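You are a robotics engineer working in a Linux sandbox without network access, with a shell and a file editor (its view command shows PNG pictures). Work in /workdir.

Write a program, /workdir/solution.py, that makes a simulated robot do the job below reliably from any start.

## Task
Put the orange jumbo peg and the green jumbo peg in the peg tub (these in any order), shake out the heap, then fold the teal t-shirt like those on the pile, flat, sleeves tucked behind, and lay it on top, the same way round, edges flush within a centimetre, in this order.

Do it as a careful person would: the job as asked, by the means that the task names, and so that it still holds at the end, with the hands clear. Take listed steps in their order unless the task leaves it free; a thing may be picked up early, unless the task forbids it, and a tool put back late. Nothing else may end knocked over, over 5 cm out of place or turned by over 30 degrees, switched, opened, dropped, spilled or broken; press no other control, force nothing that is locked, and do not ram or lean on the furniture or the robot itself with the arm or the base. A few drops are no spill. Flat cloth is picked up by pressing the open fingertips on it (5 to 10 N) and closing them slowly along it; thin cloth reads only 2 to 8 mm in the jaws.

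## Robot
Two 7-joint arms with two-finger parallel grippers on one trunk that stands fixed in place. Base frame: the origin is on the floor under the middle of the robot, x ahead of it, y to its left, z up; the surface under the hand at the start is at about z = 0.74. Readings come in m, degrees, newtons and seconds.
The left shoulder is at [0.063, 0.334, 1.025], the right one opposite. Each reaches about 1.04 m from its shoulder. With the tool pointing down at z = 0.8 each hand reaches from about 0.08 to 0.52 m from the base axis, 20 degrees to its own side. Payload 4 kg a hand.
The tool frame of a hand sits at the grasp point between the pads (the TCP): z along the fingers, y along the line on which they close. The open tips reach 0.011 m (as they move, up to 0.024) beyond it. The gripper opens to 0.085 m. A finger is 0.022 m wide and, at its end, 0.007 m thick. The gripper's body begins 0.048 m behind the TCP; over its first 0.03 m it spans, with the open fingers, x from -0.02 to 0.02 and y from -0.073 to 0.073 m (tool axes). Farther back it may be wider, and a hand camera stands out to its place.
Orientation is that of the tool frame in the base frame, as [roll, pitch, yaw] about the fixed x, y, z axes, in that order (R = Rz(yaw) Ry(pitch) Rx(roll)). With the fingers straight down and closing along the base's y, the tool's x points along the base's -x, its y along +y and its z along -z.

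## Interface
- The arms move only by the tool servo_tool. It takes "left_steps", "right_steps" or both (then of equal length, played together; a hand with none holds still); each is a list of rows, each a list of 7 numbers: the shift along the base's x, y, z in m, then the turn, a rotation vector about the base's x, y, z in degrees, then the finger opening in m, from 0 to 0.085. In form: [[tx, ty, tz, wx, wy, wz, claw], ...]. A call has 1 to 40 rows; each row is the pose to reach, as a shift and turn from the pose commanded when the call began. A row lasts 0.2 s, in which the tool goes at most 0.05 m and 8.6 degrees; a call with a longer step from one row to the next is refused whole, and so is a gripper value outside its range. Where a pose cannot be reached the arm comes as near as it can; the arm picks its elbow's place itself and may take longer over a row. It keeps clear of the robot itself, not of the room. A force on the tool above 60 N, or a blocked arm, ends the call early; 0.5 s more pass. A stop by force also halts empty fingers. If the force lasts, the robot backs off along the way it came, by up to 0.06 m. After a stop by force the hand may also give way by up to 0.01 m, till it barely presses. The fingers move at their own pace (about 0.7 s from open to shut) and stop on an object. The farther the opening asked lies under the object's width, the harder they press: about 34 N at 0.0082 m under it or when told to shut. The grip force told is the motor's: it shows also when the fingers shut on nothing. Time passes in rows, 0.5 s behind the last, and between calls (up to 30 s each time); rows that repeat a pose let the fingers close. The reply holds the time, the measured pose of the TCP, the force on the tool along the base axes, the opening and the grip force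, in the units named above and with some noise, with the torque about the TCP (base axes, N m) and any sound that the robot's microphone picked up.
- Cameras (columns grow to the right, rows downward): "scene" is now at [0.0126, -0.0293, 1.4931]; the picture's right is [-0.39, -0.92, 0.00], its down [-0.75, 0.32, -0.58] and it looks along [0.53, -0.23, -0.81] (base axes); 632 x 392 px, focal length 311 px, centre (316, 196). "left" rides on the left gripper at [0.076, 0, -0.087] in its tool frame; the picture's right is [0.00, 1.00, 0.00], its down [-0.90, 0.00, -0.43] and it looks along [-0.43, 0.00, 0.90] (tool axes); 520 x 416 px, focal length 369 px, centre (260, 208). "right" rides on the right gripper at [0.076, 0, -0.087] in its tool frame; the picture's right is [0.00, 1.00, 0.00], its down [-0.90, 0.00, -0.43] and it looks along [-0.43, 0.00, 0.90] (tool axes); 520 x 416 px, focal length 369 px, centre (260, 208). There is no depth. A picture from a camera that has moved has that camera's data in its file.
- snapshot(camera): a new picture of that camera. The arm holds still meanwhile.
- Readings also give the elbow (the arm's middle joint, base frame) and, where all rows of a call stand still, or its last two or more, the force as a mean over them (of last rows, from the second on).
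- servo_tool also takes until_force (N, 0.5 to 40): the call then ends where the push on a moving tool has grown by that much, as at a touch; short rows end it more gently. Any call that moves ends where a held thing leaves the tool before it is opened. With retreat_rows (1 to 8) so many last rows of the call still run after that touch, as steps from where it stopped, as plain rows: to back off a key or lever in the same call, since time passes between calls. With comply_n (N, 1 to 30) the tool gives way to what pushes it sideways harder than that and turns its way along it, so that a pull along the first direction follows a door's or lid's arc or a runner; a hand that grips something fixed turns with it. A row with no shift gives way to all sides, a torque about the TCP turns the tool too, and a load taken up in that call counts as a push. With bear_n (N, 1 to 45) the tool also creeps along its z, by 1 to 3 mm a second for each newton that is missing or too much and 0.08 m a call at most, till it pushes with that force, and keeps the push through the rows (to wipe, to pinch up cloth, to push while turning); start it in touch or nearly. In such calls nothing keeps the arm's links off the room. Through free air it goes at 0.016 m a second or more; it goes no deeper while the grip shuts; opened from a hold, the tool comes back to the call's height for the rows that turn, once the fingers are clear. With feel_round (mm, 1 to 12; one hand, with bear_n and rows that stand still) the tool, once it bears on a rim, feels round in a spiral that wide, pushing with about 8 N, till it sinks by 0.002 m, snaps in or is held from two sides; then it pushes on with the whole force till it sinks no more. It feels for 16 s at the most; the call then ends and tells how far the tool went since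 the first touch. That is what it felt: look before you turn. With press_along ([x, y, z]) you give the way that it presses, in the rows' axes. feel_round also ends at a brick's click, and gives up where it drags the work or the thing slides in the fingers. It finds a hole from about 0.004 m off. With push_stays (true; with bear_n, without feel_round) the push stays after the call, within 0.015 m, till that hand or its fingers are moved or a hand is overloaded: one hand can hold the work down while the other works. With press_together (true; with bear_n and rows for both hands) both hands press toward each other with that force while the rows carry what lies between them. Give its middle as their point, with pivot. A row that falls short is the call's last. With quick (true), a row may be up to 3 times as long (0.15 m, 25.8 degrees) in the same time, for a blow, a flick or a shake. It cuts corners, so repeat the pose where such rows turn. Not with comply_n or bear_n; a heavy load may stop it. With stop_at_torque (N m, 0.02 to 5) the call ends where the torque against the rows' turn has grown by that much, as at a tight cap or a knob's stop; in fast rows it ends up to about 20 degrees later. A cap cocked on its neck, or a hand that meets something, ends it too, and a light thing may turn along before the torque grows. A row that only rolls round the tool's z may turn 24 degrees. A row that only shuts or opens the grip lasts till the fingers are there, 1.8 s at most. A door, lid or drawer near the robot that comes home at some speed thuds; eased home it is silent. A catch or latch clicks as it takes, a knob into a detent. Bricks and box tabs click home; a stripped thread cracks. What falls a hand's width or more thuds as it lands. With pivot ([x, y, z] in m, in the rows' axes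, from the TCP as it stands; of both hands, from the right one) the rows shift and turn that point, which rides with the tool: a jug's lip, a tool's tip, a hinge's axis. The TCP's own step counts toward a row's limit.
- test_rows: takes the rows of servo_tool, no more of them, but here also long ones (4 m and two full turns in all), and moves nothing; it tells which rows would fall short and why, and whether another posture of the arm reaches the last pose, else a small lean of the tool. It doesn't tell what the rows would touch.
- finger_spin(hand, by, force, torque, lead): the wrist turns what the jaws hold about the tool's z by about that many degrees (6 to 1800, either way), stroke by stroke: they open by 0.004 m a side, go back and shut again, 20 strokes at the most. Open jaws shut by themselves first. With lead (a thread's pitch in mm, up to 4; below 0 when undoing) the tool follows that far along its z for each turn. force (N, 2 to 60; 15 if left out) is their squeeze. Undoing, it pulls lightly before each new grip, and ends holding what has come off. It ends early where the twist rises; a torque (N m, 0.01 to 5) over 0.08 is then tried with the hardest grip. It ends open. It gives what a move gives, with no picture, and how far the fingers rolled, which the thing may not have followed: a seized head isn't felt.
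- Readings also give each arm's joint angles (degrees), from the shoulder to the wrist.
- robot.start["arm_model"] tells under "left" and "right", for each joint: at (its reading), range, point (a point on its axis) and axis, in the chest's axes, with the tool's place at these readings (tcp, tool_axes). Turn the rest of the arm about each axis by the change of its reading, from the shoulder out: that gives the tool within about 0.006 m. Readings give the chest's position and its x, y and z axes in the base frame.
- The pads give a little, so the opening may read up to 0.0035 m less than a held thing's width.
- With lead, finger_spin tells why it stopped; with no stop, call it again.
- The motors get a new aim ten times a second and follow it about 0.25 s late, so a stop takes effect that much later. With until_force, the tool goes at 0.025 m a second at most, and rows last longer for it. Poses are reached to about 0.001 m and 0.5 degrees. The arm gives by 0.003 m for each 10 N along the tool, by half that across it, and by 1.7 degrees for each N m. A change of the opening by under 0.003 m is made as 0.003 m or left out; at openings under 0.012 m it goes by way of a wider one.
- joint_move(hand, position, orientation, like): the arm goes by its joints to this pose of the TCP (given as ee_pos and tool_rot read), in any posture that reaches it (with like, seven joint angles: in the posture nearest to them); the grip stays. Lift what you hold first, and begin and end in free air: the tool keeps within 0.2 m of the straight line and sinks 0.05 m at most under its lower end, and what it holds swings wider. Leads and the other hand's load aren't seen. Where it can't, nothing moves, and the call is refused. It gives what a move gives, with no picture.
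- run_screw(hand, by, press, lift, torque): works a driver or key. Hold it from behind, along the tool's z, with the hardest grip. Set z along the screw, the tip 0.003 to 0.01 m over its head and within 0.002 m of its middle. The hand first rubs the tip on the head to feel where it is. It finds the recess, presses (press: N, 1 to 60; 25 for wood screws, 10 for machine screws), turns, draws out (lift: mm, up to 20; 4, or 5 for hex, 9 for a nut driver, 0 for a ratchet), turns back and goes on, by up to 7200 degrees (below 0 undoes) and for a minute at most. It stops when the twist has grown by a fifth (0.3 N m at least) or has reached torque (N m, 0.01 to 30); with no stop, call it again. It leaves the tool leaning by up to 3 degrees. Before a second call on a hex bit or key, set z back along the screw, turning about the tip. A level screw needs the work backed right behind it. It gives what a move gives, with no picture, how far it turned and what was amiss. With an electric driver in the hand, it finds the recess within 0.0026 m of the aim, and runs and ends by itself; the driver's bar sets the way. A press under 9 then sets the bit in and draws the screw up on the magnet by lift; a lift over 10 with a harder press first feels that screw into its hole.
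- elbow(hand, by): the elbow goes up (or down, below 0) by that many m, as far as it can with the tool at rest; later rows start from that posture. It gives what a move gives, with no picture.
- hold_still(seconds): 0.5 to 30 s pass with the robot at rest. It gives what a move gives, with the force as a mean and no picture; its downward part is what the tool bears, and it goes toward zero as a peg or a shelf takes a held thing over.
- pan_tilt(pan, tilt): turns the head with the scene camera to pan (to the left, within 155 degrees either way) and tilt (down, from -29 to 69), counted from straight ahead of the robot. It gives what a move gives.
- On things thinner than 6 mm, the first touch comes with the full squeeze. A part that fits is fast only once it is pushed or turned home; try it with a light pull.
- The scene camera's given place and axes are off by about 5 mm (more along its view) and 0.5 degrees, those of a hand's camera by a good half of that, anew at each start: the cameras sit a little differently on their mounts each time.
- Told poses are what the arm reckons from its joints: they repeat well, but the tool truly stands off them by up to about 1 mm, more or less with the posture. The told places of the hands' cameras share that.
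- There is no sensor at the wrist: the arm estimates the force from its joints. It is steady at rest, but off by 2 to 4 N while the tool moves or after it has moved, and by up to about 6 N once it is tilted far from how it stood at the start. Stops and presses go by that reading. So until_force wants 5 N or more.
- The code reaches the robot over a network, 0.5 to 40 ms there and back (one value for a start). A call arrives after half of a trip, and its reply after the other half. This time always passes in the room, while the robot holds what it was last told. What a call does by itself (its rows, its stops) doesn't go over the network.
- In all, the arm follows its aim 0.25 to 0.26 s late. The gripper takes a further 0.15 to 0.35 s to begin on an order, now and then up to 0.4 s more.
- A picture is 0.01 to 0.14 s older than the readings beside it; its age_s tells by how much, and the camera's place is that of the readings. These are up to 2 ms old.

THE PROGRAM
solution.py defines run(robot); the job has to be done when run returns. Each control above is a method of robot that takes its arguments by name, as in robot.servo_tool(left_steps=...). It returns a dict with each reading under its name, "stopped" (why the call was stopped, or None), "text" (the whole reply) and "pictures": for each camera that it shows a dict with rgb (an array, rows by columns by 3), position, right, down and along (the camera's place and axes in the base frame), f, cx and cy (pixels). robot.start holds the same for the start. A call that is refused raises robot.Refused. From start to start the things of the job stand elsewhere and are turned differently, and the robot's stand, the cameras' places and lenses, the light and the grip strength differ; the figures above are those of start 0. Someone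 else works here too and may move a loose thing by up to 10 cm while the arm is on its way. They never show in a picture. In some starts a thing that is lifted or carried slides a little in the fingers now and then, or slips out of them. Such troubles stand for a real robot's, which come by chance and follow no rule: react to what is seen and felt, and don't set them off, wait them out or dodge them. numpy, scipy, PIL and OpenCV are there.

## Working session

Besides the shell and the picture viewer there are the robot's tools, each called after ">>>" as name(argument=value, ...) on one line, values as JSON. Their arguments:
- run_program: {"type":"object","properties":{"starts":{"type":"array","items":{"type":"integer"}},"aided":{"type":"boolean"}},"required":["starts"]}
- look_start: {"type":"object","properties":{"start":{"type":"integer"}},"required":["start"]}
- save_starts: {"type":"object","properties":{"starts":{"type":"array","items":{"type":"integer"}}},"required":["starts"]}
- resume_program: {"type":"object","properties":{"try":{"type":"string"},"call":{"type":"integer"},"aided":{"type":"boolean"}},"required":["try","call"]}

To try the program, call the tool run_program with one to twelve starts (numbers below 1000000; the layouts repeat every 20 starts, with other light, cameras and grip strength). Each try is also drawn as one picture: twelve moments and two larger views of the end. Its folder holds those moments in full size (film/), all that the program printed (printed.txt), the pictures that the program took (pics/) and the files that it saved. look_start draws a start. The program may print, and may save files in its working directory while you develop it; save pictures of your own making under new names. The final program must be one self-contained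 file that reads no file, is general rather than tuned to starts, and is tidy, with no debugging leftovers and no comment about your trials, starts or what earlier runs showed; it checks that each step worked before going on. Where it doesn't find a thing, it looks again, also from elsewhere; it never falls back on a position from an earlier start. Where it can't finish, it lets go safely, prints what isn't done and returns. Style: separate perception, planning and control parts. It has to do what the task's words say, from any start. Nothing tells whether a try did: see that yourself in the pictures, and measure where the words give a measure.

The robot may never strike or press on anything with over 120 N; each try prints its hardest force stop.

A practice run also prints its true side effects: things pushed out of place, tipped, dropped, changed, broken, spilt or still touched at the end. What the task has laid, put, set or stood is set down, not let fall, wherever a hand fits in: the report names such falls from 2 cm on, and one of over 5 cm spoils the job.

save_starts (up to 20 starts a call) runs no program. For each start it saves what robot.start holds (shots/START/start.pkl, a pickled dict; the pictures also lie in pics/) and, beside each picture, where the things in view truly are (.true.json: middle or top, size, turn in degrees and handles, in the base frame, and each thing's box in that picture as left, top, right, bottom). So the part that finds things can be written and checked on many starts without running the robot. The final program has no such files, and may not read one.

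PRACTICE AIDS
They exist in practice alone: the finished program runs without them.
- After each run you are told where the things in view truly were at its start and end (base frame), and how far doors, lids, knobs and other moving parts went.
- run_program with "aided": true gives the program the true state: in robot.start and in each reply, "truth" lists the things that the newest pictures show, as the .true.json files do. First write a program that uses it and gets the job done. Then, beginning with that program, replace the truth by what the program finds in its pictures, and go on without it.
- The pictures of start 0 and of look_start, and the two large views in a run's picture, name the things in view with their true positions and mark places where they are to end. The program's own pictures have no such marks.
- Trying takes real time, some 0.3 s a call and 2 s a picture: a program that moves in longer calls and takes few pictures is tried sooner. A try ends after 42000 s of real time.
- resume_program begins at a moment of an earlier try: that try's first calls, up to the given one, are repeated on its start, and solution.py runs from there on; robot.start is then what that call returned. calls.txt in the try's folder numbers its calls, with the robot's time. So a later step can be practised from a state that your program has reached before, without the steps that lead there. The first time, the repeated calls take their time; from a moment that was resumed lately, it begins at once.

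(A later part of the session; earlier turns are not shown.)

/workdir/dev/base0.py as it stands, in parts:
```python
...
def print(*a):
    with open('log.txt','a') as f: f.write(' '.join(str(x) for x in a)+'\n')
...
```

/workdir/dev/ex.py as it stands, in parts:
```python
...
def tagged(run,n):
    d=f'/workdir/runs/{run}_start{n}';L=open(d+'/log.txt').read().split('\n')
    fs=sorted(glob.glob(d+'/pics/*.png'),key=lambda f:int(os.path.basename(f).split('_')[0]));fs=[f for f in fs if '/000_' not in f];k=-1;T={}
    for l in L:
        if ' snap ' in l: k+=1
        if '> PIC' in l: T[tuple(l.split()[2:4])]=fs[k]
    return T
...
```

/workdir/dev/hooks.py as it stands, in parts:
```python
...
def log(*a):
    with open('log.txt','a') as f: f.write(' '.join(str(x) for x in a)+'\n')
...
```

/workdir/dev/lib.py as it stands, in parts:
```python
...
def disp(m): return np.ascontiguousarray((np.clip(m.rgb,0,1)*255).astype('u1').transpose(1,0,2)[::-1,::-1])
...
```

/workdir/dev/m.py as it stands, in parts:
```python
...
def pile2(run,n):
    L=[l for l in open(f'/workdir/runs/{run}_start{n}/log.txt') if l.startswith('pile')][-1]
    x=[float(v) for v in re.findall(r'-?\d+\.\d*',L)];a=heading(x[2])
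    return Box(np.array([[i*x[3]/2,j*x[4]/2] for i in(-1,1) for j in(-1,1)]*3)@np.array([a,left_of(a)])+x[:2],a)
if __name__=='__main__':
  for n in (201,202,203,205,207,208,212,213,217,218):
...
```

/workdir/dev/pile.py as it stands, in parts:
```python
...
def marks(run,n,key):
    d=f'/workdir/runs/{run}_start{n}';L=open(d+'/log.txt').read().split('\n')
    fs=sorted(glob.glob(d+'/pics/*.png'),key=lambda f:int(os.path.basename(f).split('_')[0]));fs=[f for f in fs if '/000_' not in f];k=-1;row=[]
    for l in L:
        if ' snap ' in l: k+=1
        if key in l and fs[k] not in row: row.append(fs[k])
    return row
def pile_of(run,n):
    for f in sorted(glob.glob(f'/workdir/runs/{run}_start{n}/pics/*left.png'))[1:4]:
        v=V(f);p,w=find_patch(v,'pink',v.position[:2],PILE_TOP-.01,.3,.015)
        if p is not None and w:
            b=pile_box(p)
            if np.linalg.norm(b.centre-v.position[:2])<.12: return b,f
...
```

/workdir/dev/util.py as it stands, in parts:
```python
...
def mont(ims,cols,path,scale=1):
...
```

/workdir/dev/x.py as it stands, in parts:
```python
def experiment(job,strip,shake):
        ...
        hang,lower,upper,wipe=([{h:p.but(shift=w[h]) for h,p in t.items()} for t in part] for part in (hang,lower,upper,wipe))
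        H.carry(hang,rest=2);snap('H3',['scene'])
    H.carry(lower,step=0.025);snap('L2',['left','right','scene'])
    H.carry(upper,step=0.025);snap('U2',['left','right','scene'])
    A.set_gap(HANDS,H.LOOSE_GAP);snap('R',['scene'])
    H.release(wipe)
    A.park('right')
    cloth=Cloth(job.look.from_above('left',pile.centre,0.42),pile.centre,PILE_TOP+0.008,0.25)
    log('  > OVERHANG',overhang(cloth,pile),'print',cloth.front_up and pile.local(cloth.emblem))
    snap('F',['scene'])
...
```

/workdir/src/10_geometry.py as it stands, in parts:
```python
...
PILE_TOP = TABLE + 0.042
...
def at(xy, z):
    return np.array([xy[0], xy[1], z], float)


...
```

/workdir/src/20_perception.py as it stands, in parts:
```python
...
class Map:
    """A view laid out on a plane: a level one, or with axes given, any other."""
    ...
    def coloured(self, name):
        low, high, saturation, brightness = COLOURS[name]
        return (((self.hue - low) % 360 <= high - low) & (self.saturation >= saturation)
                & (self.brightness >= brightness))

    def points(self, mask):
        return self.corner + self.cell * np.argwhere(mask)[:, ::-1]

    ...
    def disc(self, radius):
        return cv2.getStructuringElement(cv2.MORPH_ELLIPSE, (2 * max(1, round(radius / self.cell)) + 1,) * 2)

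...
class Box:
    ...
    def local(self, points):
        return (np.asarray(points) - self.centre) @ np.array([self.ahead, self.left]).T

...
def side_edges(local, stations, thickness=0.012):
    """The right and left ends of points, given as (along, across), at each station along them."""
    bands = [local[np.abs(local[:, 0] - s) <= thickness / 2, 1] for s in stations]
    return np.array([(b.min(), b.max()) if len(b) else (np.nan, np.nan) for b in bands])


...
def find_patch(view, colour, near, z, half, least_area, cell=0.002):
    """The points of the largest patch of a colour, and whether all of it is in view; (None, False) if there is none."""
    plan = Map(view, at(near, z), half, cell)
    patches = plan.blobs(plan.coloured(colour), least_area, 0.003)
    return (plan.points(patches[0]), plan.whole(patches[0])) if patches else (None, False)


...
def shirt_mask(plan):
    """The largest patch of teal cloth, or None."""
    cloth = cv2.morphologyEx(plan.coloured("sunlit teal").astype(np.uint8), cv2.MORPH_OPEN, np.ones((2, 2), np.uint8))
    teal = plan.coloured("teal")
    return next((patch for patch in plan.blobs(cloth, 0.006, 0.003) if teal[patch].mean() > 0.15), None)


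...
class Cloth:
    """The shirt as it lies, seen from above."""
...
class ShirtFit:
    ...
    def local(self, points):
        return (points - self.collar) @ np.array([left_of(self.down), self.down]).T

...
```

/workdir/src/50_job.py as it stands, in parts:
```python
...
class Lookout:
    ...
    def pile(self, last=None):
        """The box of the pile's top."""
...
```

View /workdir/view/a.png

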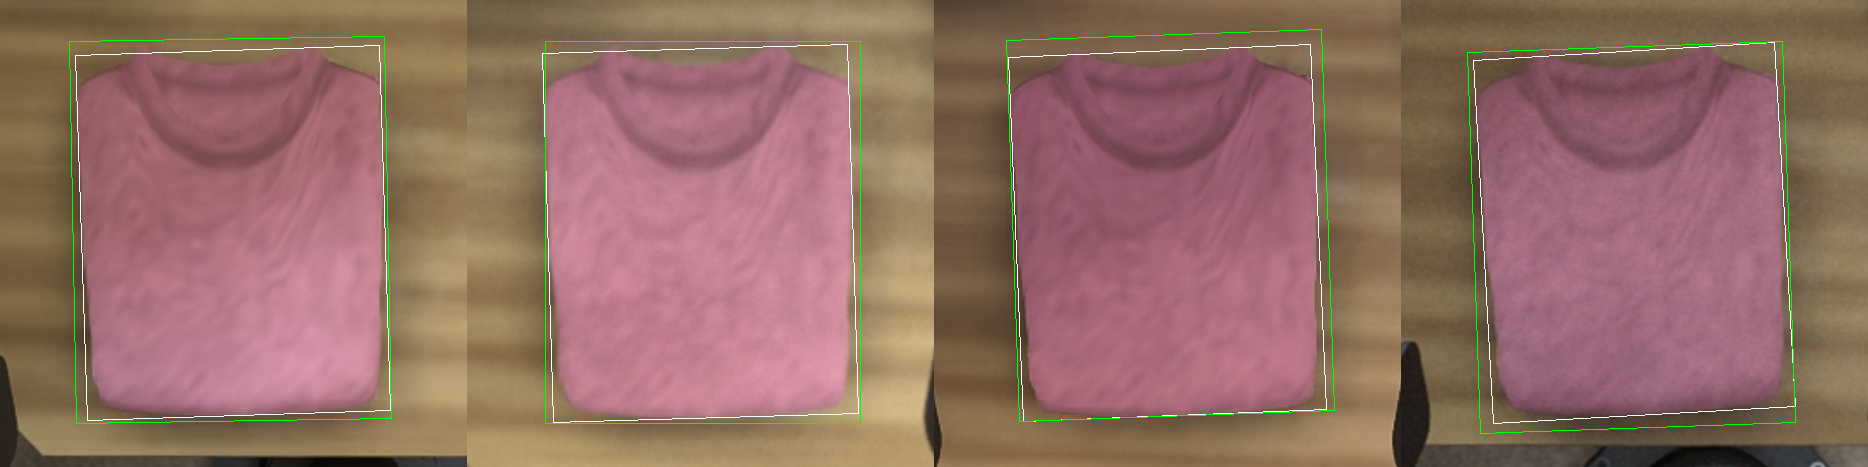

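```bash
cd /workdir/dev && python3 - <<'EOF'
from m import *
for n in (201,202,203,205,207,208,212,213,217,218):
    b=pile2('020',n);T=tagged('020',n);o=[]
    for t in ('U1','U2','R','F'):
        c=Cloth(V(T[t,'scene']),b.centre,PILE_TOP+.022,.2);P=b.local(c.points)
        o.append(f"{t} {(b.local(c.emblem)*1e3).round() if c.front_up else None} near {np.percentile(P[:,0],.3)*1e3:.0f}")
    print(n,*o)
EOF
cat > w.py <<'EOF'
from ex import *
def rough(view,pile):
    plan=Map(view,at(pile.centre,PILE_TOP+.015),.13,.001)
    cells=pile.local(plan.points(np.ones_like(plan.seen))).reshape(*plan.seen.shape,2)
    mask=shirt_mask(plan)
    prt=cv2.dilate(plan.coloured('yellow').astype('u1'),plan.disc(.004))>0
    inner=(cv2.erode(mask.astype('u1'),plan.disc(.016))>0)&(cells[...,0]<.04)
    plain=(mask&~prt).astype('f4')
    L=np.log(plan.rgb[...,1]+plan.rgb[...,2]+.05)
    bl=lambda s:cv2.GaussianBlur(L*plain,(0,0),s)/np.maximum(cv2.GaussianBlur(plain,(0,0),s),1e-3)
    d=np.abs(bl(1.8)-bl(7))*(inner&~prt)
    return d,np.percentile(d[inner&~prt],[90,97,99]),plan
if __name__=='__main__':
    out=[]
    for run in sys.argv[1].split(','):
        for d in sorted(glob.glob(f'/workdir/runs/{run}_*')):
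            n=d.split('start')[1];fs=marks(run,n,'OVERHANG')
            if not fs: continue
            b,_=pile_of(run,n);d,p,plan=rough(V(fs[0]),b);im=disp(plan)
            cv2.putText(im,f'{n} '+' '.join(f'{x*100:.1f}' for x in p),(4,16),0,.5,(255,255,0),2);out.append((p[1],im))
    mont([im for _,im in sorted(out,key=lambda x:x[0])],7,'/workdir/view/a.png',1)
EOF
python3 w.py 018,019,020
```

```text
201 U1 [-6.  8.] near -100 U2 [-8.  6.] near -102 R [-10.   6.] near -102 F [-10.   6.] near -102
202 U1 [-2.  2.] near -103 U2 [-2. -4.] near -103 R [-4. -4.] near -104 F [-5. -6.] near -104
203 U1 [-15.  31.] near -113 U2 [-25.  29.] near -112 R [-28.  27.] near -113 F [-27.  28.] near -114
205 U1 [ 3. 20.] near -102 U2 [-4. 16.] near -107 R [-6. 16.] near -109 F [-6. 16.] near -109
207 U1 [-25.  17.] near -115 U2 [-25.  17.] near -110 R [-29.  17.] near -113 F [-30.  15.] near -113
208 U1 [-4. -4.] near -99 U2 [-8. -8.] near -100 R [-10.  -8.] near -101 F [-10.  -8.] near -101
212 U1 [-21.  17.] near -116 U2 [-26.  17.] near -125 R [-25.  21.] near -126 F [-27.  21.] near -126
213 U1 [-12.  -7.] near -112 U2 [-16.  -9.] near -114 R [-20.  -7.] near -116 F [-18.  -7.] near -116
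217 U1 [-18.   6.] near -112 U2 [-16.   2.] near -107 R [-21.   5.] near -109 F [-18.   0.] near -109
218 U1 [-23.  27.] near -115 U2 [-25.  29.] near -115 R [-27.  29.] near -116 F [-27.  29.] near -117
```

View /workdir/view/a.png

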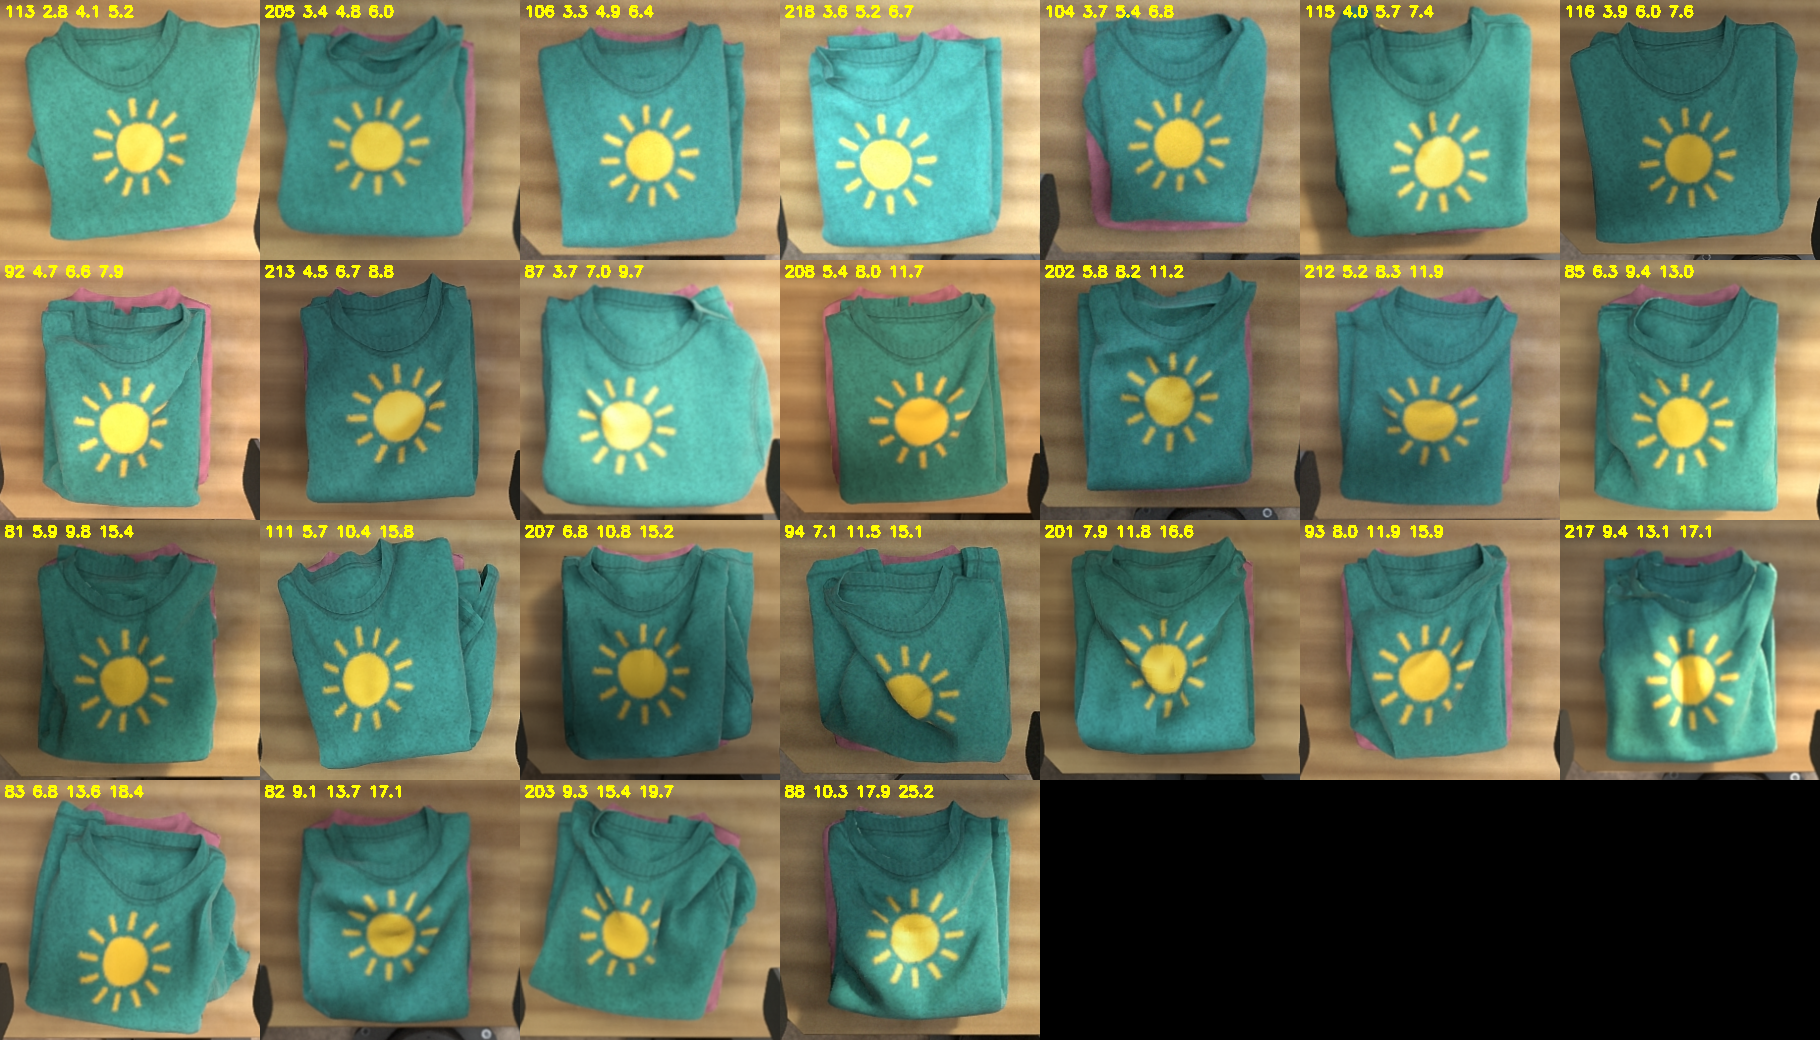

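```bash
cd /workdir/dev && python3 - <<'EOF'
from m import *
R=[]
for n in (201,202,203,205,207,208,212,213,217,218):
    b=pile2('020',n);T=tagged('020',n);_,f0=pile_of('020',n)
    p0,_=find_patch(V(f0),'pink',b.centre,PILE_TOP-.01,.3,.015)
    p1,_=find_patch(V(T['H2','scene']),'pink',b.centre,PILE_TOP-.01,.3,.015)
    err=b.local(p1.mean(0))-b.local(p0.mean(0))
    top=Cloth(V(marks('020',n,'OVERHANG')[0]),b.centre,PILE_TOP+.015,.25);Pt=b.local(top.points)
    c=Cloth(V(T['U2','scene']),b.centre,PILE_TOP+.022,.2);P=b.local(c.points)-err
    c2=Cloth(V(T['U2','scene']),b.centre,PILE_TOP+.008,.2);P2=b.local(c2.points)-err
    d=(b.local(c.emblem)-err-b.local(top.emblem)) if c.front_up else np.full(2,np.nan)
    near=lambda P:np.percentile(P[:,0],.3)
    mid=lambda P:np.nanmedian(side_edges(P,[-.07,-.04,-.01]).mean(1))
    R.append([*d,near(P2)-near(Pt),mid(P2)-mid(Pt)])
    print(n,'err',(err*1e3).round(),'area',round(len(p1)/len(p0),2),'print diff, near diff, mid diff',(np.array(R[-1])*1e3).round(),'top print',(b.local(top.emblem)*1e3).round())
print(np.nanmean(R,0)*1e3,np.nanstd(R,0)*1e3)
EOF
```

```text
201 err [-4. -3.] area 0.98 print diff, near diff, mid diff [12.  4.  9. -1.] top print [-16.   4.]
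202 err [-4. -6.] area 1.01 print diff, near diff, mid diff [12.  2.  4.  1.] top print [-10.   1.]
203 err [-6.  5.] area 1.03 print diff, near diff, mid diff [10.  1.  4.  5.] top print [-28.  23.]
205 err [2. 2.] area 1.0 print diff, near diff, mid diff [10.  2.  1.  2.] top print [-16.  12.]
207 err [-10.   8.] area 1.0 print diff, near diff, mid diff [ 9.  2. 11.  2.] top print [-24.   7.]
208 err [13. -3.] area 1.02 print diff, near diff, mid diff [11.  4.  1.  0.] top print [-32.  -9.]
212 err [-8. 18.] area 1.04 print diff, near diff, mid diff [13. -0.  2.  1.] top print [-30.  -1.]
213 err [-2. -2.] area 1.01 print diff, near diff, mid diff [12. -1.  6.  1.] top print [-26.  -7.]
217 err [6. 2.] area 1.02 print diff, near diff, mid diff [ 8.  5.  3. -0.] top print [-30.  -5.]
218 err [0. 6.] area 1.04 print diff, near diff, mid diff [10. -2.  3. -2.] top print [-35.  25.]
[10.627  1.611  4.348  0.889] [1.377 2.272 3.075 1.716]
```

```bash
cd /workdir && ls && wc -l src/*.py dev/x.py dev/hooks.py dev/common.py && cat dev/mk.sh && cat src/10_geometry.py
```

```text
__pycache__
dev
old
pics
runs
shots
solution.py
src
start0
view
  173 src/10_geometry.py
  378 src/20_perception.py
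  302 src/30_planning.py
  198 src/40_control.py
  314 src/50_job.py
   51 dev/x.py
   59 dev/hooks.py
    1 dev/common.py
 1476 total
#!/bin/bash
# mk.sh : build solution.py = src + dev hooks + helpers + experiment
cd /workdir; cat src/*.py dev/hooks.py dev/common.py dev/x.py > solution.py; python3 -m py_compile solution.py
import cv2
import numpy as np
from scipy import ndimage, optimize
from scipy.spatial import distance
from scipy.spatial.transform import Rotation

HANDS = ("left", "right")
SIDE = {"left": 1, "right": -1}
OTHER = {"left": "right", "right": "left"}
UP = np.array([0.0, 0.0, 1.0])
OPEN = 0.085
TABLE = 0.74
TUB_RIM = TABLE + 0.05
PILE_TOP = TABLE + 0.042
PEG_THICKNESS = 0.012
HAND_BALLS = np.array([[0, 0, -0.25, 0.047], [0, 0, -0.19, 0.047], [0, 0, -0.13, 0.042],
                       [0, 0.03, -0.07, 0.03], [0, -0.03, -0.07, 0.03], [0, 0, -0.02, 0.02],
                       [0.07, 0.03, -0.1, 0.025], [0.07, -0.03, -0.1, 0.025], [-0.06, 0, -0.11, 0.022]])
BALLS = np.r_[[0.055] * 4, [0.05] * 4, HAND_BALLS[:, 3]]
FINGER_BALL = 13
CAMERA_PLACE, CAMERA_PITCH = np.array([0.076, 0.0, -0.087]), 64.5


class Trouble(Exception):
    """A step did not work out."""


# ---------------------------------------------------------------- geometry

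def unit(v):
    v = np.asarray(v, float)
    return v / max(np.linalg.norm(v), 1e-12)


def heading(degrees):
    return np.array([np.cos(np.radians(degrees)), np.sin(np.radians(degrees))])


def bearing(v):
    return float(np.degrees(np.arctan2(v[1], v[0])))


def wrap(degrees, period=360.0):
    return (degrees + period / 2) % period - period / 2


def left_of(v):
    return np.array([-v[1], v[0]])


def at(xy, z):
    return np.array([xy[0], xy[1], z], float)


def turn2(degrees):
    c, s = heading(degrees)
    return np.array([[c, -s], [s, c]])


def tip_reach(gap):
    """How far the fingertips stand out beyond the tool point."""
    return 0.024 - 0.013 * (gap / OPEN) ** 2.3


def tool(azimuth, pitch=90.0, roll=0.0):
    """Fingers pointing toward an azimuth and pitched down; at roll 0 the camera is on top and the jaws are level."""
    level = Rotation.from_matrix([[0, 0, 1], [0, -1, 0], [1, 0, 0]])
    return (Rotation.from_euler("ZY", [azimuth, pitch], degrees=True) * level
            * Rotation.from_euler("z", roll, degrees=True))


class Pose:
    """Where a hand is to be: tool place, tool turn and finger opening."""

    def __init__(self, p, rot, gap):
        self.p, self.rot, self.gap = np.array(p, float), rot, float(gap)

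    def but(self, p=None, rot=None, gap=None, shift=(0.0, 0.0, 0.0)):
        return Pose((self.p if p is None else np.asarray(p)) + shift, self.rot if rot is None else rot,
                    self.gap if gap is None else gap)

    def toward(self, other, share):
        turn = (other.rot * self.rot.inv()).as_rotvec()
        return Pose(self.p + share * (other.p - self.p), Rotation.from_rotvec(share * turn) * self.rot,
                    self.gap + share * (other.gap - self.gap))

    def angle_to(self, other):
        return float(np.degrees((other.rot * self.rot.inv()).magnitude()))

    @property
    def ahead(self):
        return self.rot.apply(UP)

    @property
    def tip(self):
        return self.p + tip_reach(self.gap) * self.ahead

    @property
    def jaws(self):
        return bearing(self.rot.apply([0, 1, 0]))

    def opened(self, gap):
        """The pose with another opening and the fingertips in the same place."""
        return Pose(self.tip - tip_reach(gap) * self.ahead, self.rot, gap)


class Kinematics:
    """One arm's joints, from the model that the robot tells at the start."""

    def __init__(self, start, hand):
        model = start["arm_model"][hand]
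        axes, chest = np.array(start["chest axes"]).T, np.array(start["chest position"])
        self.side = SIDE[hand]
        self.zero = np.radians(model["at"])
        self.limits = np.radians(model["range"])
        self.points = np.array(model["point"]) @ axes.T + chest
        self.axes = np.array([unit(axes @ a) for a in model["axis"]])
        self.cross = [np.cross(np.eye(3), a) for a in self.axes]
        self.tcp = axes @ model["tcp"] + chest
        self.tool_axes = axes @ np.array(model["tool_axes"]).T
        self.shoulder = self.points[0, :2]

    def forward(self, q):
        """Tool place, tool axes, and each joint's point and axis."""
        turn, shift, points, axes = np.eye(3), np.zeros(3), [], []
        for point, axis, k, angle in zip(self.points, self.axes, self.cross, q - self.zero):
            points.append(turn @ point + shift)
            axes.append(turn @ axis)
            step = np.eye(3) + np.sin(angle) * k + (1 - np.cos(angle)) * k @ k
            shift = shift + turn @ (point - step @ point)
            turn = turn @ step
        return turn @ self.tcp + shift, turn @ self.tool_axes, np.array(points), np.array(axes)

    def azimuth(self, p):
        return bearing(np.asarray(p)[:2] - self.shoulder)

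    def posture(self, p, rot):
        """Elbow-up joint angles for a tool pose, or None where there are none."""
        axes = rot.as_matrix()
        shoulder = at(self.shoulder, self.points[1, 2])
        wrist = np.asarray(p) - axes[:, 2] * np.linalg.norm(self.tcp - self.points[5])
        upper = np.linalg.norm(self.points[3] - self.points[1])
        fore = np.linalg.norm(self.points[5] - self.points[3])
        span = np.linalg.norm(wrist - shoulder)
        if not upper - fore < span < upper + fore:
            return None
        q = np.zeros(7)
        q[0] = -self.side * np.radians(self.azimuth(wrist))
        q[1] = (np.arccos((wrist - shoulder)[2] / span)
                - np.arccos((upper ** 2 + span ** 2 - fore ** 2) / (2 * upper * span)))
        q[3] = np.pi - np.arccos((upper ** 2 + fore ** 2 - span ** 2) / (2 * upper * fore))
        _, straight, _, joint_axes = self.forward(q)
        rest = Rotation.from_matrix(axes @ straight.T)
        basis = np.stack([np.cross(joint_axes[5], straight[:, 2]), joint_axes[5], straight[:, 2]], 1)
        local = basis.T @ rest.as_matrix() @ basis
        q[4] = self.side * np.arctan2(local[1, 2], local[0, 2])
        q[5] = np.arccos(np.clip(local[2, 2], -1, 1))
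        q[6] = self.side * np.arctan2(local[2, 1], -local[2, 0])
        return q if np.all((q > self.limits[:, 0]) & (q < self.limits[:, 1])) else None

    def ease(self, q):
        """Degrees that a posture keeps from joint ends and from singular postures."""
        ends = np.minimum(q - self.limits[:, 0], self.limits[:, 1] - q)
        return float(np.degrees(min(ends.min(), abs(q[1]) + 0.12, abs(q[5]), q[3] / 2)))

    def body(self, q):
        """Middles of the balls that stand for the arm and its hand; their radii are BALLS."""
        tcp, axes, points, _ = self.forward(q)
        links = [points[a] + share * (points[b] - points[a])
                 for a, b in ((1, 3), (3, 5)) for share in (0.25, 0.5, 0.75, 1.0)]
        return np.vstack([links, tcp + HAND_BALLS[:, :3] @ axes.T])
```

```bash
cd /workdir && cat src/20_perception.py
```

```text
# ---------------------------------------------------------------- perception

# hue range in degrees, least saturation, least brightness
COLOURS = {"teal": (150, 205, 0.18, 0.03), "sunlit teal": (115, 205, 0.16, 0.03), "pink": (312, 370, 0.16, 0.15),
           "purple": (245, 305, 0.18, 0.1), "yellow": (22, 70, 0.35, 0.15), "orange": (5, 40, 0.25, 0.25),
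           "green": (90, 175, 0.2, 0.1)}

# A t-shirt's body as (across, along) from the middle of its collar, and the room that its sleeves may take.
SHIRT_WIDTH, SHIRT_LENGTH, NECK_HALF = 0.32, 0.432, 0.054
HALF_BODY = np.array([[0, 0.018], [0.03, 0.014], [NECK_HALF, 0], [0.138, 0.053], [0.16, 0.18], [0.16, SHIRT_LENGTH]])
BODY = np.vstack([HALF_BODY, HALF_BODY[::-1] * [-1, 1]])
SLEEVES = np.array([[0.13, 0.04], [0.27, 0.04], [0.27, 0.27], [-0.27, 0.27], [-0.27, 0.04], [-0.13, 0.04]])

# Half of a peg's outline in mm, from its handles to its jaws, and the least match: lying on its side, or on one arm.
PEG_ON_SIDE = (np.array([[3, 0], [0, 3.5], [-39, 10.5], [-39, 14.3], [-3, 10.3], [27, 8.3], [39, 5], [39, 0], [24, 0],
                         [18, 3.3], [11, 0]]), 0.53)
PEG_ON_ARM = (np.array([[-39, 0], [-39, 8.5], [39, 8.5], [39, 0]]), 0.7)


class View:
    """One picture with its camera; gap is the opening of the fingers before a hand's camera."""

    def __init__(self, picture, gap=None):
        self.rgb = np.asarray(picture["rgb"], np.float32) / 255
        self.position = np.array(picture["position"], float)
        self.axes = np.array([picture["right"], picture["down"], picture["along"]], float)
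        self.f, self.centre = float(picture["f"]), np.array([picture["cx"], picture["cy"]], float)
        self.gap = gap

    def sample(self, points):
        """The colours at points in the room, and which of them are in the picture and clear of the fingers."""
        local = (points - self.position) @ self.axes.T
        flat = local[..., :2] / np.maximum(local[..., 2:], 1e-3)
        pixels = (self.centre - 0.5 + self.f * flat).astype(np.float32)
        seen = np.all((pixels >= 0) & (pixels <= np.array(self.rgb.shape[1::-1]) - 1), -1)
        if self.gap is not None:
            seen &= (np.abs(flat[..., 0]) < 4.1 * self.gap - 0.02) | (flat[..., 1] < 0.06 + 0.8 * self.gap)
        return cv2.remap(self.rgb, pixels, None, cv2.INTER_LINEAR), seen


class Map:
    """A view laid out on a plane: a level one, or with axes given, any other."""

    def __init__(self, view, centre, half, cell, axes=((1, 0, 0), (0, 1, 0))):
        axes = np.array(axes, float)
        self.cell, self.corner = cell, axes @ centre - half
        steps = np.arange(-half, half, cell)
        self.rgb, self.seen = view.sample(centre + np.stack(np.meshgrid(steps, steps), -1) @ axes)
        self.hue, self.saturation, self.brightness = cv2.split(cv2.cvtColor(
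            cv2.GaussianBlur(self.rgb, (0, 0), 0.7), cv2.COLOR_RGB2HSV))

    def coloured(self, name):
        low, high, saturation, brightness = COLOURS[name]
        return (((self.hue - low) % 360 <= high - low) & (self.saturation >= saturation)
                & (self.brightness >= brightness))

    def points(self, mask):
        return self.corner + self.cell * np.argwhere(mask)[:, ::-1]

    def cells(self, points):
        return (np.asarray(points) - self.corner) / self.cell

    def read(self, field, points):
        return ndimage.map_coordinates(field, self.cells(points).T[::-1], order=1, mode="nearest")

    def disc(self, radius):
        return cv2.getStructuringElement(cv2.MORPH_ELLIPSE, (2 * max(1, round(radius / self.cell)) + 1,) * 2)

    def blobs(self, mask, least_area, bridge):
        """The patches of a mask with their holes filled, largest first."""
        mask = cv2.morphologyEx(mask.astype(np.uint8), cv2.MORPH_CLOSE, self.disc(bridge))
        labels, count = ndimage.label(ndimage.binary_fill_holes(mask))
        areas = np.bincount(labels.ravel(), minlength=count + 1)[1:] * self.cell ** 2
        return [labels == k + 1 for k in np.argsort(-areas) if areas[k] >= least_area]

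    def whole(self, mask):
        """Whether all of a patch is in view."""
        inside = np.pad(self.seen[1:-1, 1:-1], 1)
        return bool(inside[ndimage.binary_dilation(mask)].all())


class Box:
    """A rectangle on a level: its length runs along ahead."""

    def __init__(self, points, ahead):
        self.ahead, self.left = unit(ahead), left_of(unit(ahead))
        local = points @ np.array([self.ahead, self.left]).T
        low, high = np.percentile(local, [0.05, 99.95], 0)
        self.length, self.width = high - low
        self.centre = (low + high) / 2 @ np.array([self.ahead, self.left])

    def local(self, points):
        return (np.asarray(points) - self.centre) @ np.array([self.ahead, self.left]).T

    def place(self, along, across):
        return self.centre + along * self.ahead + across * self.left

    def distance(self, points):
        """How far points lie outside the box; below zero inside it."""
        return (np.abs(self.local(points)) - [self.length / 2, self.width / 2]).max(-1)


def tightest_box(points):
    _, (first, second), angle = cv2.minAreaRect(points.astype(np.float32))
    return Box(points, heading(angle if first >= second else angle + 90))


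def side_edges(local, stations, thickness=0.012):
    """The right and left ends of points, given as (along, across), at each station along them."""
    bands = [local[np.abs(local[:, 0] - s) <= thickness / 2, 1] for s in stations]
    return np.array([(b.min(), b.max()) if len(b) else (np.nan, np.nan) for b in bands])


def squared_box(points, ahead):
    """The box round a folded garment, turned to the line midway between its sides."""
    box = Box(points, ahead)
    for _ in range(2):
        stations = np.linspace(-0.36, 0.36, 13) * box.length
        middles = side_edges(box.local(points), stations).mean(1)
        known = np.isfinite(middles)
        if known.sum() > 2:
            box = Box(points, box.ahead + np.polyfit(stations[known], middles[known], 1)[0] * box.left)
    return box


def neck_notch(box, points):
    """How deep the far end of a box's contents is cut out in the middle."""
    local = box.local(points)[:, ::-1]
    ends = side_edges(local, np.arange(-0.07, 0.0701, 0.005), 0.006)[:, 1]
    return float(min(np.nanmax(ends[:10]), np.nanmax(ends[-10:])) - np.nanmin(ends[10:-10]))


def find_patch(view, colour, near, z, half, least_area, cell=0.002):
    """The points of the largest patch of a colour, and whether all of it is in view; (None, False) if there is none."""
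    plan = Map(view, at(near, z), half, cell)
    patches = plan.blobs(plan.coloured(colour), least_area, 0.003)
    return (plan.points(patches[0]), plan.whole(patches[0])) if patches else (None, False)


def pile_box(points):
    """The box of the pile's top shirt, with ahead toward its collar."""
    box = squared_box(points, tightest_box(points).ahead)
    return max(box, Box(points, -box.ahead), key=lambda b: neck_notch(b, points))


def edge_field(picture, faint):
    """The edges in a picture as two fields that tell their direction, whichever side is the brighter."""
    dx, dy = (np.atleast_3d(cv2.Sobel(picture, -1, *order, scale=1 / 8)) for order in ((1, 0), (0, 1)))
    size = (dx ** 2 + dy ** 2).sum(-1) + faint ** 2
    return (dx ** 2 - dy ** 2).sum(-1) / size, (2 * dx * dy).sum(-1) / size


def peg_match(plan, colour, half_outline, angles):
    """Where colour and edges best match a peg's outline: (score, middle, angle)."""
    red, green, blue = cv2.split(cv2.GaussianBlur(plan.rgb, (0, 0), 0.5))
    if colour == "orange":
        tint = np.maximum(red - green - np.maximum(0.9 * (green - blue), 2.5 * (blue - green)), -0.1) + 0.6 * red
    else:
        tint = np.maximum(green - np.maximum(red, blue), 0.0)
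    edges = edge_field(plan.rgb, 0.03)
    outline = np.vstack([half_outline, half_outline[::-1] * [1, -1]]) / 1000
    best, size = (0.0, None, 0), round(0.048 / plan.cell)
    for angle in angles:
        corners = np.round((outline @ turn2(angle).T / plan.cell + size) * 8 + 3.5).astype(np.int32)
        peg = cv2.resize(cv2.fillPoly(np.zeros((16 * size + 8,) * 2, np.float32), [corners], 1), None,
                         fx=1 / 8, fy=1 / 8, interpolation=cv2.INTER_AREA)
        rim = edge_field(peg, 0.2)
        by_edges = sum(cv2.filter2D(a, -1, b) for a, b in zip(edges, rim)) / np.hypot(*rim).sum()
        window = cv2.dilate((peg > 0.5).astype(np.uint8), plan.disc(0.005)).astype(np.float32)
        window /= window.sum()
        peg -= (peg * window).sum()
        peg /= np.sqrt((peg ** 2 * window).sum())
        mean, square, match = (cv2.filter2D(a, -1, b) for a, b in
                               ((tint, window), (tint ** 2, window), (tint, peg * window)))
        by_colour = match / np.sqrt(np.maximum(square - mean ** 2, 0) + 0.02 ** 2)
        score = plan.seen * np.sqrt(np.maximum(by_colour, 0) * np.maximum(by_edges, 0))
        top = np.unravel_index(score.argmax(), score.shape)
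        if score[top] > best[0]:
            best = (float(score[top]), plan.corner + plan.cell * np.array(top[::-1]), angle)
    return best


def find_peg(view, colour, near, half, shapes=(PEG_ON_SIDE,)):
    """The middle of a peg and the way to its jaws, or None."""
    z = TABLE + 0.023
    for half_outline, least in shapes:
        score, middle, angle = peg_match(Map(view, at(near, z), half, 0.002), colour, half_outline, range(0, 360, 6))
        if score > least:
            _, middle, angle = peg_match(Map(view, at(middle, z), 0.055, 0.001), colour, half_outline,
                                         range(angle - 4, angle + 5, 2))
            return middle, heading(angle)
    return None


def peg_in_tub(view, colour, tub):
    """The middle of what shows of a peg inside the tub, or None."""
    plan = Map(view, at(tub.centre, TABLE + 0.03), 0.09, 0.002)
    points = plan.points(plan.coloured(colour) & plan.seen)
    points = points[tub.distance(points) < -0.009]
    return points.mean(0) if len(points) * plan.cell ** 2 > 0.0003 else None


def tub_stayed(view, tub):
    """Whether what is seen of the tub is still within its box."""
    points, _ = find_patch(view, "purple", tub.centre, TUB_RIM, 0.2, 0.001)
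    return points is not None and np.mean(tub.distance(points) > 0.01) < 0.03


def shirt_mask(plan):
    """The largest patch of teal cloth, or None."""
    cloth = cv2.morphologyEx(plan.coloured("sunlit teal").astype(np.uint8), cv2.MORPH_OPEN, np.ones((2, 2), np.uint8))
    teal = plan.coloured("teal")
    return next((patch for patch in plan.blobs(cloth, 0.006, 0.003) if teal[patch].mean() > 0.15), None)


def find_print(plan, mask):
    """The middle of the print on the shirt's front, or None where it doesn't show."""
    inner = cv2.erode(mask.astype(np.uint8), plan.disc(0.008)) > 0
    points = plan.points(inner & plan.coloured("yellow"))
    return np.median(points, 0) if len(points) * plan.cell ** 2 > 0.0009 else None


def hangs_front_on(view, middle, line):
    """Whether the print is seen on a shirt that hangs round a place, with its width along a line."""
    plan = Map(view, middle, 0.24, 0.003, (at(line, 0.0), UP))
    mask = shirt_mask(plan)
    return mask is not None and find_print(plan, mask) is not None


class Cloth:
    """The shirt as it lies, seen from above."""

    def __init__(self, view, near, z=TABLE + 0.006, half=0.5):
        self.map, self.z = Map(view, at(near, z), half, 0.002), z
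        self.mask = shirt_mask(self.map)
        self.found = self.mask is not None
        if self.found:
            self.points = self.map.points(self.mask)
            self.area = len(self.points) * self.map.cell ** 2
            self.whole = self.map.whole(self.mask)
            self.emblem = find_print(self.map, self.mask)
            self.front_up = self.emblem is not None
            self.depth = self.map.cell * (ndimage.distance_transform_edt(self.mask)
                                          - ndimage.distance_transform_edt(~self.mask))

    def extreme(self, way, near=None, within=np.inf):
        """The point of the cloth that lies farthest along a way, of those near a place."""
        points = self.points
        if near is not None:
            apart = np.linalg.norm(points - near, axis=1)
            points = points[apart <= max(within, apart.min() + 0.01)]
        reach = points @ unit(way)
        return points[reach > reach.max() - 0.003].mean(0)

    def outward(self, point):
        """The way out of the cloth at a point of its edge."""
        return unit(point - self.points[np.linalg.norm(self.points - point, axis=1) < 0.045].mean(0))


def along_outline(corners, step=0.008):
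    return np.vstack([np.linspace(a, b, int(np.linalg.norm(b - a) / step) + 2)[:-1]
                      for a, b in zip(corners[:-1], corners[1:])])


class ShirtFit:
    """The best match of a flat t-shirt to the cloth, laid on from the hem.

    collar is the middle of its top and down the way to its hem. neck is where the top is seen to be: that is
    nearer to the hem by turn_up, if the hem is turned up.
    """

    HEM = along_outline(np.array([[0.16, 0.26], [0.16, SHIRT_LENGTH], [-0.16, SHIRT_LENGTH], [-0.16, 0.26]]))
    TOP = along_outline(np.vstack([HALF_BODY[3:0:-1] * [-1, 1], HALF_BODY[:4]]))

    def __init__(self, cloth):
        self.cloth = cloth
        self.cell, self.corner = 0.004, np.array([-0.4, -0.2])
        self.body, self.outside = self.templates()
        self.inner = np.argwhere(self.body[::2, ::2] > 0.5)[:, ::-1] * 2 * self.cell + self.corner
        self.sparse = cloth.map.corner + 4 * cloth.map.cell * np.argwhere(cloth.mask[::4, ::4])[:, ::-1]
        best = max((self.refine(guess, self.score, 1.0) for guess in self.guesses()), key=self.score)
        self.collar, self.down = best[:2], heading(best[2])
        self.cover, self.spill, self.hem, _ = self.measures(best)
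        slid = max((best + at(by * self.down, 0.0) for by in np.arange(0, 0.1, 0.005)), key=self.top_score)
        slid = self.refine(slid, self.top_score, 0.4)
        self.neck, self.top = slid[:2], self.top_score(slid)
        self.turn_up = float((self.neck - self.collar) @ self.down)

    @staticmethod
    def refine(pose, score, stride):
        simplex = pose + stride * np.vstack([np.zeros(3), np.diag([0.015, 0.015, 6])])
        return optimize.minimize(lambda x: -score(x), pose, method="Nelder-Mead",
                                 options={"initial_simplex": simplex, "xatol": 5e-4, "fatol": 1e-4, "maxfev": 200}).x

    def templates(self):
        body, sleeves = (cv2.fillPoly(np.zeros((200, 200), np.float32),
                                      [np.round((shape - self.corner) / self.cell * 16).astype(np.int32)], 1, shift=4)
                         for shape in (BODY, SLEEVES))
        return body, cv2.GaussianBlur(1 - np.maximum(body, sleeves), (0, 0), 1)

    @staticmethod
    def axes(angle):
        return np.array([left_of(heading(angle)), heading(angle)])

    def on_edge(self, part, pose, within):
        depth = self.cloth.map.read(self.cloth.depth, pose[:2] + part @ self.axes(pose[2]))
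        return float(np.mean(1 / (1 + (depth / within) ** 2)))

    def top_score(self, pose):
        return self.on_edge(self.TOP, pose, 0.005)

    def measures(self, pose):
        """The shares of the body that are covered, of cloth beyond the shirt, and of hem and top on the cloth's edge."""
        axes = self.axes(pose[2])
        inner = self.cloth.map.read(self.cloth.depth, pose[:2] + self.inner @ axes)
        local = ((self.sparse - pose[:2]) @ axes.T - self.corner) / self.cell
        spill = ndimage.map_coordinates(self.outside, local.T[::-1], order=1, cval=1).sum() / len(self.inner)
        return (np.clip(0.5 + inner / 0.008, 0, 1).mean(), spill,
                self.on_edge(self.HEM, pose, 0.015), self.on_edge(self.TOP, pose, 0.008))

    def score(self, pose):
        cover, spill, hem, top = self.measures(pose)
        return cover - 5 * spill + 0.7 * hem + 0.15 * top ** 2

    def guesses(self):
        """The likeliest poses among those that put the hem at the cloth's far end, for each way."""
        poses = []
        for angle in range(0, 360, 10):
            axes = self.axes(angle)
            local = self.sparse @ axes.T
            end = np.percentile(local[:, 1], 98)
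            middle = np.median(local[local[:, 1] > end - 0.15, 0])
            poses.append(np.r_[np.array([middle, end + 0.008 - SHIRT_LENGTH]) @ axes, angle])
        scores = np.array([self.score(pose) for pose in poses])
        peaks = np.flatnonzero((scores >= np.roll(scores, 1)) & (scores >= np.roll(scores, -1)))
        return [poses[k] for k in peaks[np.argsort(-scores[peaks])[:4]]]

    def place(self, across, along):
        return self.collar + across * left_of(self.down) + along * self.down

    def local(self, points):
        return (points - self.collar) @ np.array([left_of(self.down), self.down]).T

    @property
    def shows_hem(self):
        return self.hem > 0.78 and self.cover > 0.6 and self.spill < 0.028

    @property
    def shows_top(self):
        return self.hem > 0.72 and self.top > 0.55 and self.turn_up < 0.1

    @property
    def flat(self):
        return self.shows_hem and self.top > 0.67 and self.cover > 0.93 and self.turn_up < 0.018


class Strip:
    """The shirt with its sides folded in: a box with ahead toward the hem, and the half widths along it."""

    def __init__(self, cloth, ahead):
        self.box = squared_box(cloth.points, ahead)
        stations = np.arange(0.05, self.box.length - 0.02, 0.02) - self.box.length / 2
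        self.edges = side_edges(self.box.local(cloth.points), stations)
        self.box.centre = self.box.place(0.0, np.nanmedian(self.edges.mean(1)))
        self.edges = np.abs(self.edges - np.nanmedian(self.edges.mean(1)))

    def shoulders(self):
        """For each hand the pinch point at a corner of the strip, where the folded side lies on the shoulder."""
        half = np.clip(np.nanmean(self.edges[:2], 0), 0.078, 0.095) - 0.013
        return {hand: self.box.place(0.026 - self.box.length / 2, SIDE[hand] * by) for hand, by in zip(HANDS, half[::-1])}


def overhang(cloth, pile):
    """How far the shirt stands out beyond the pile's near, far, right and left edges."""
    local = pile.local(cloth.points)
    low, high = np.percentile(local, [0.1, 99.9], 0)
    return np.array([-low[0], high[0], -low[1], high[1]]) - np.repeat([pile.length, pile.width], 2) / 2
```

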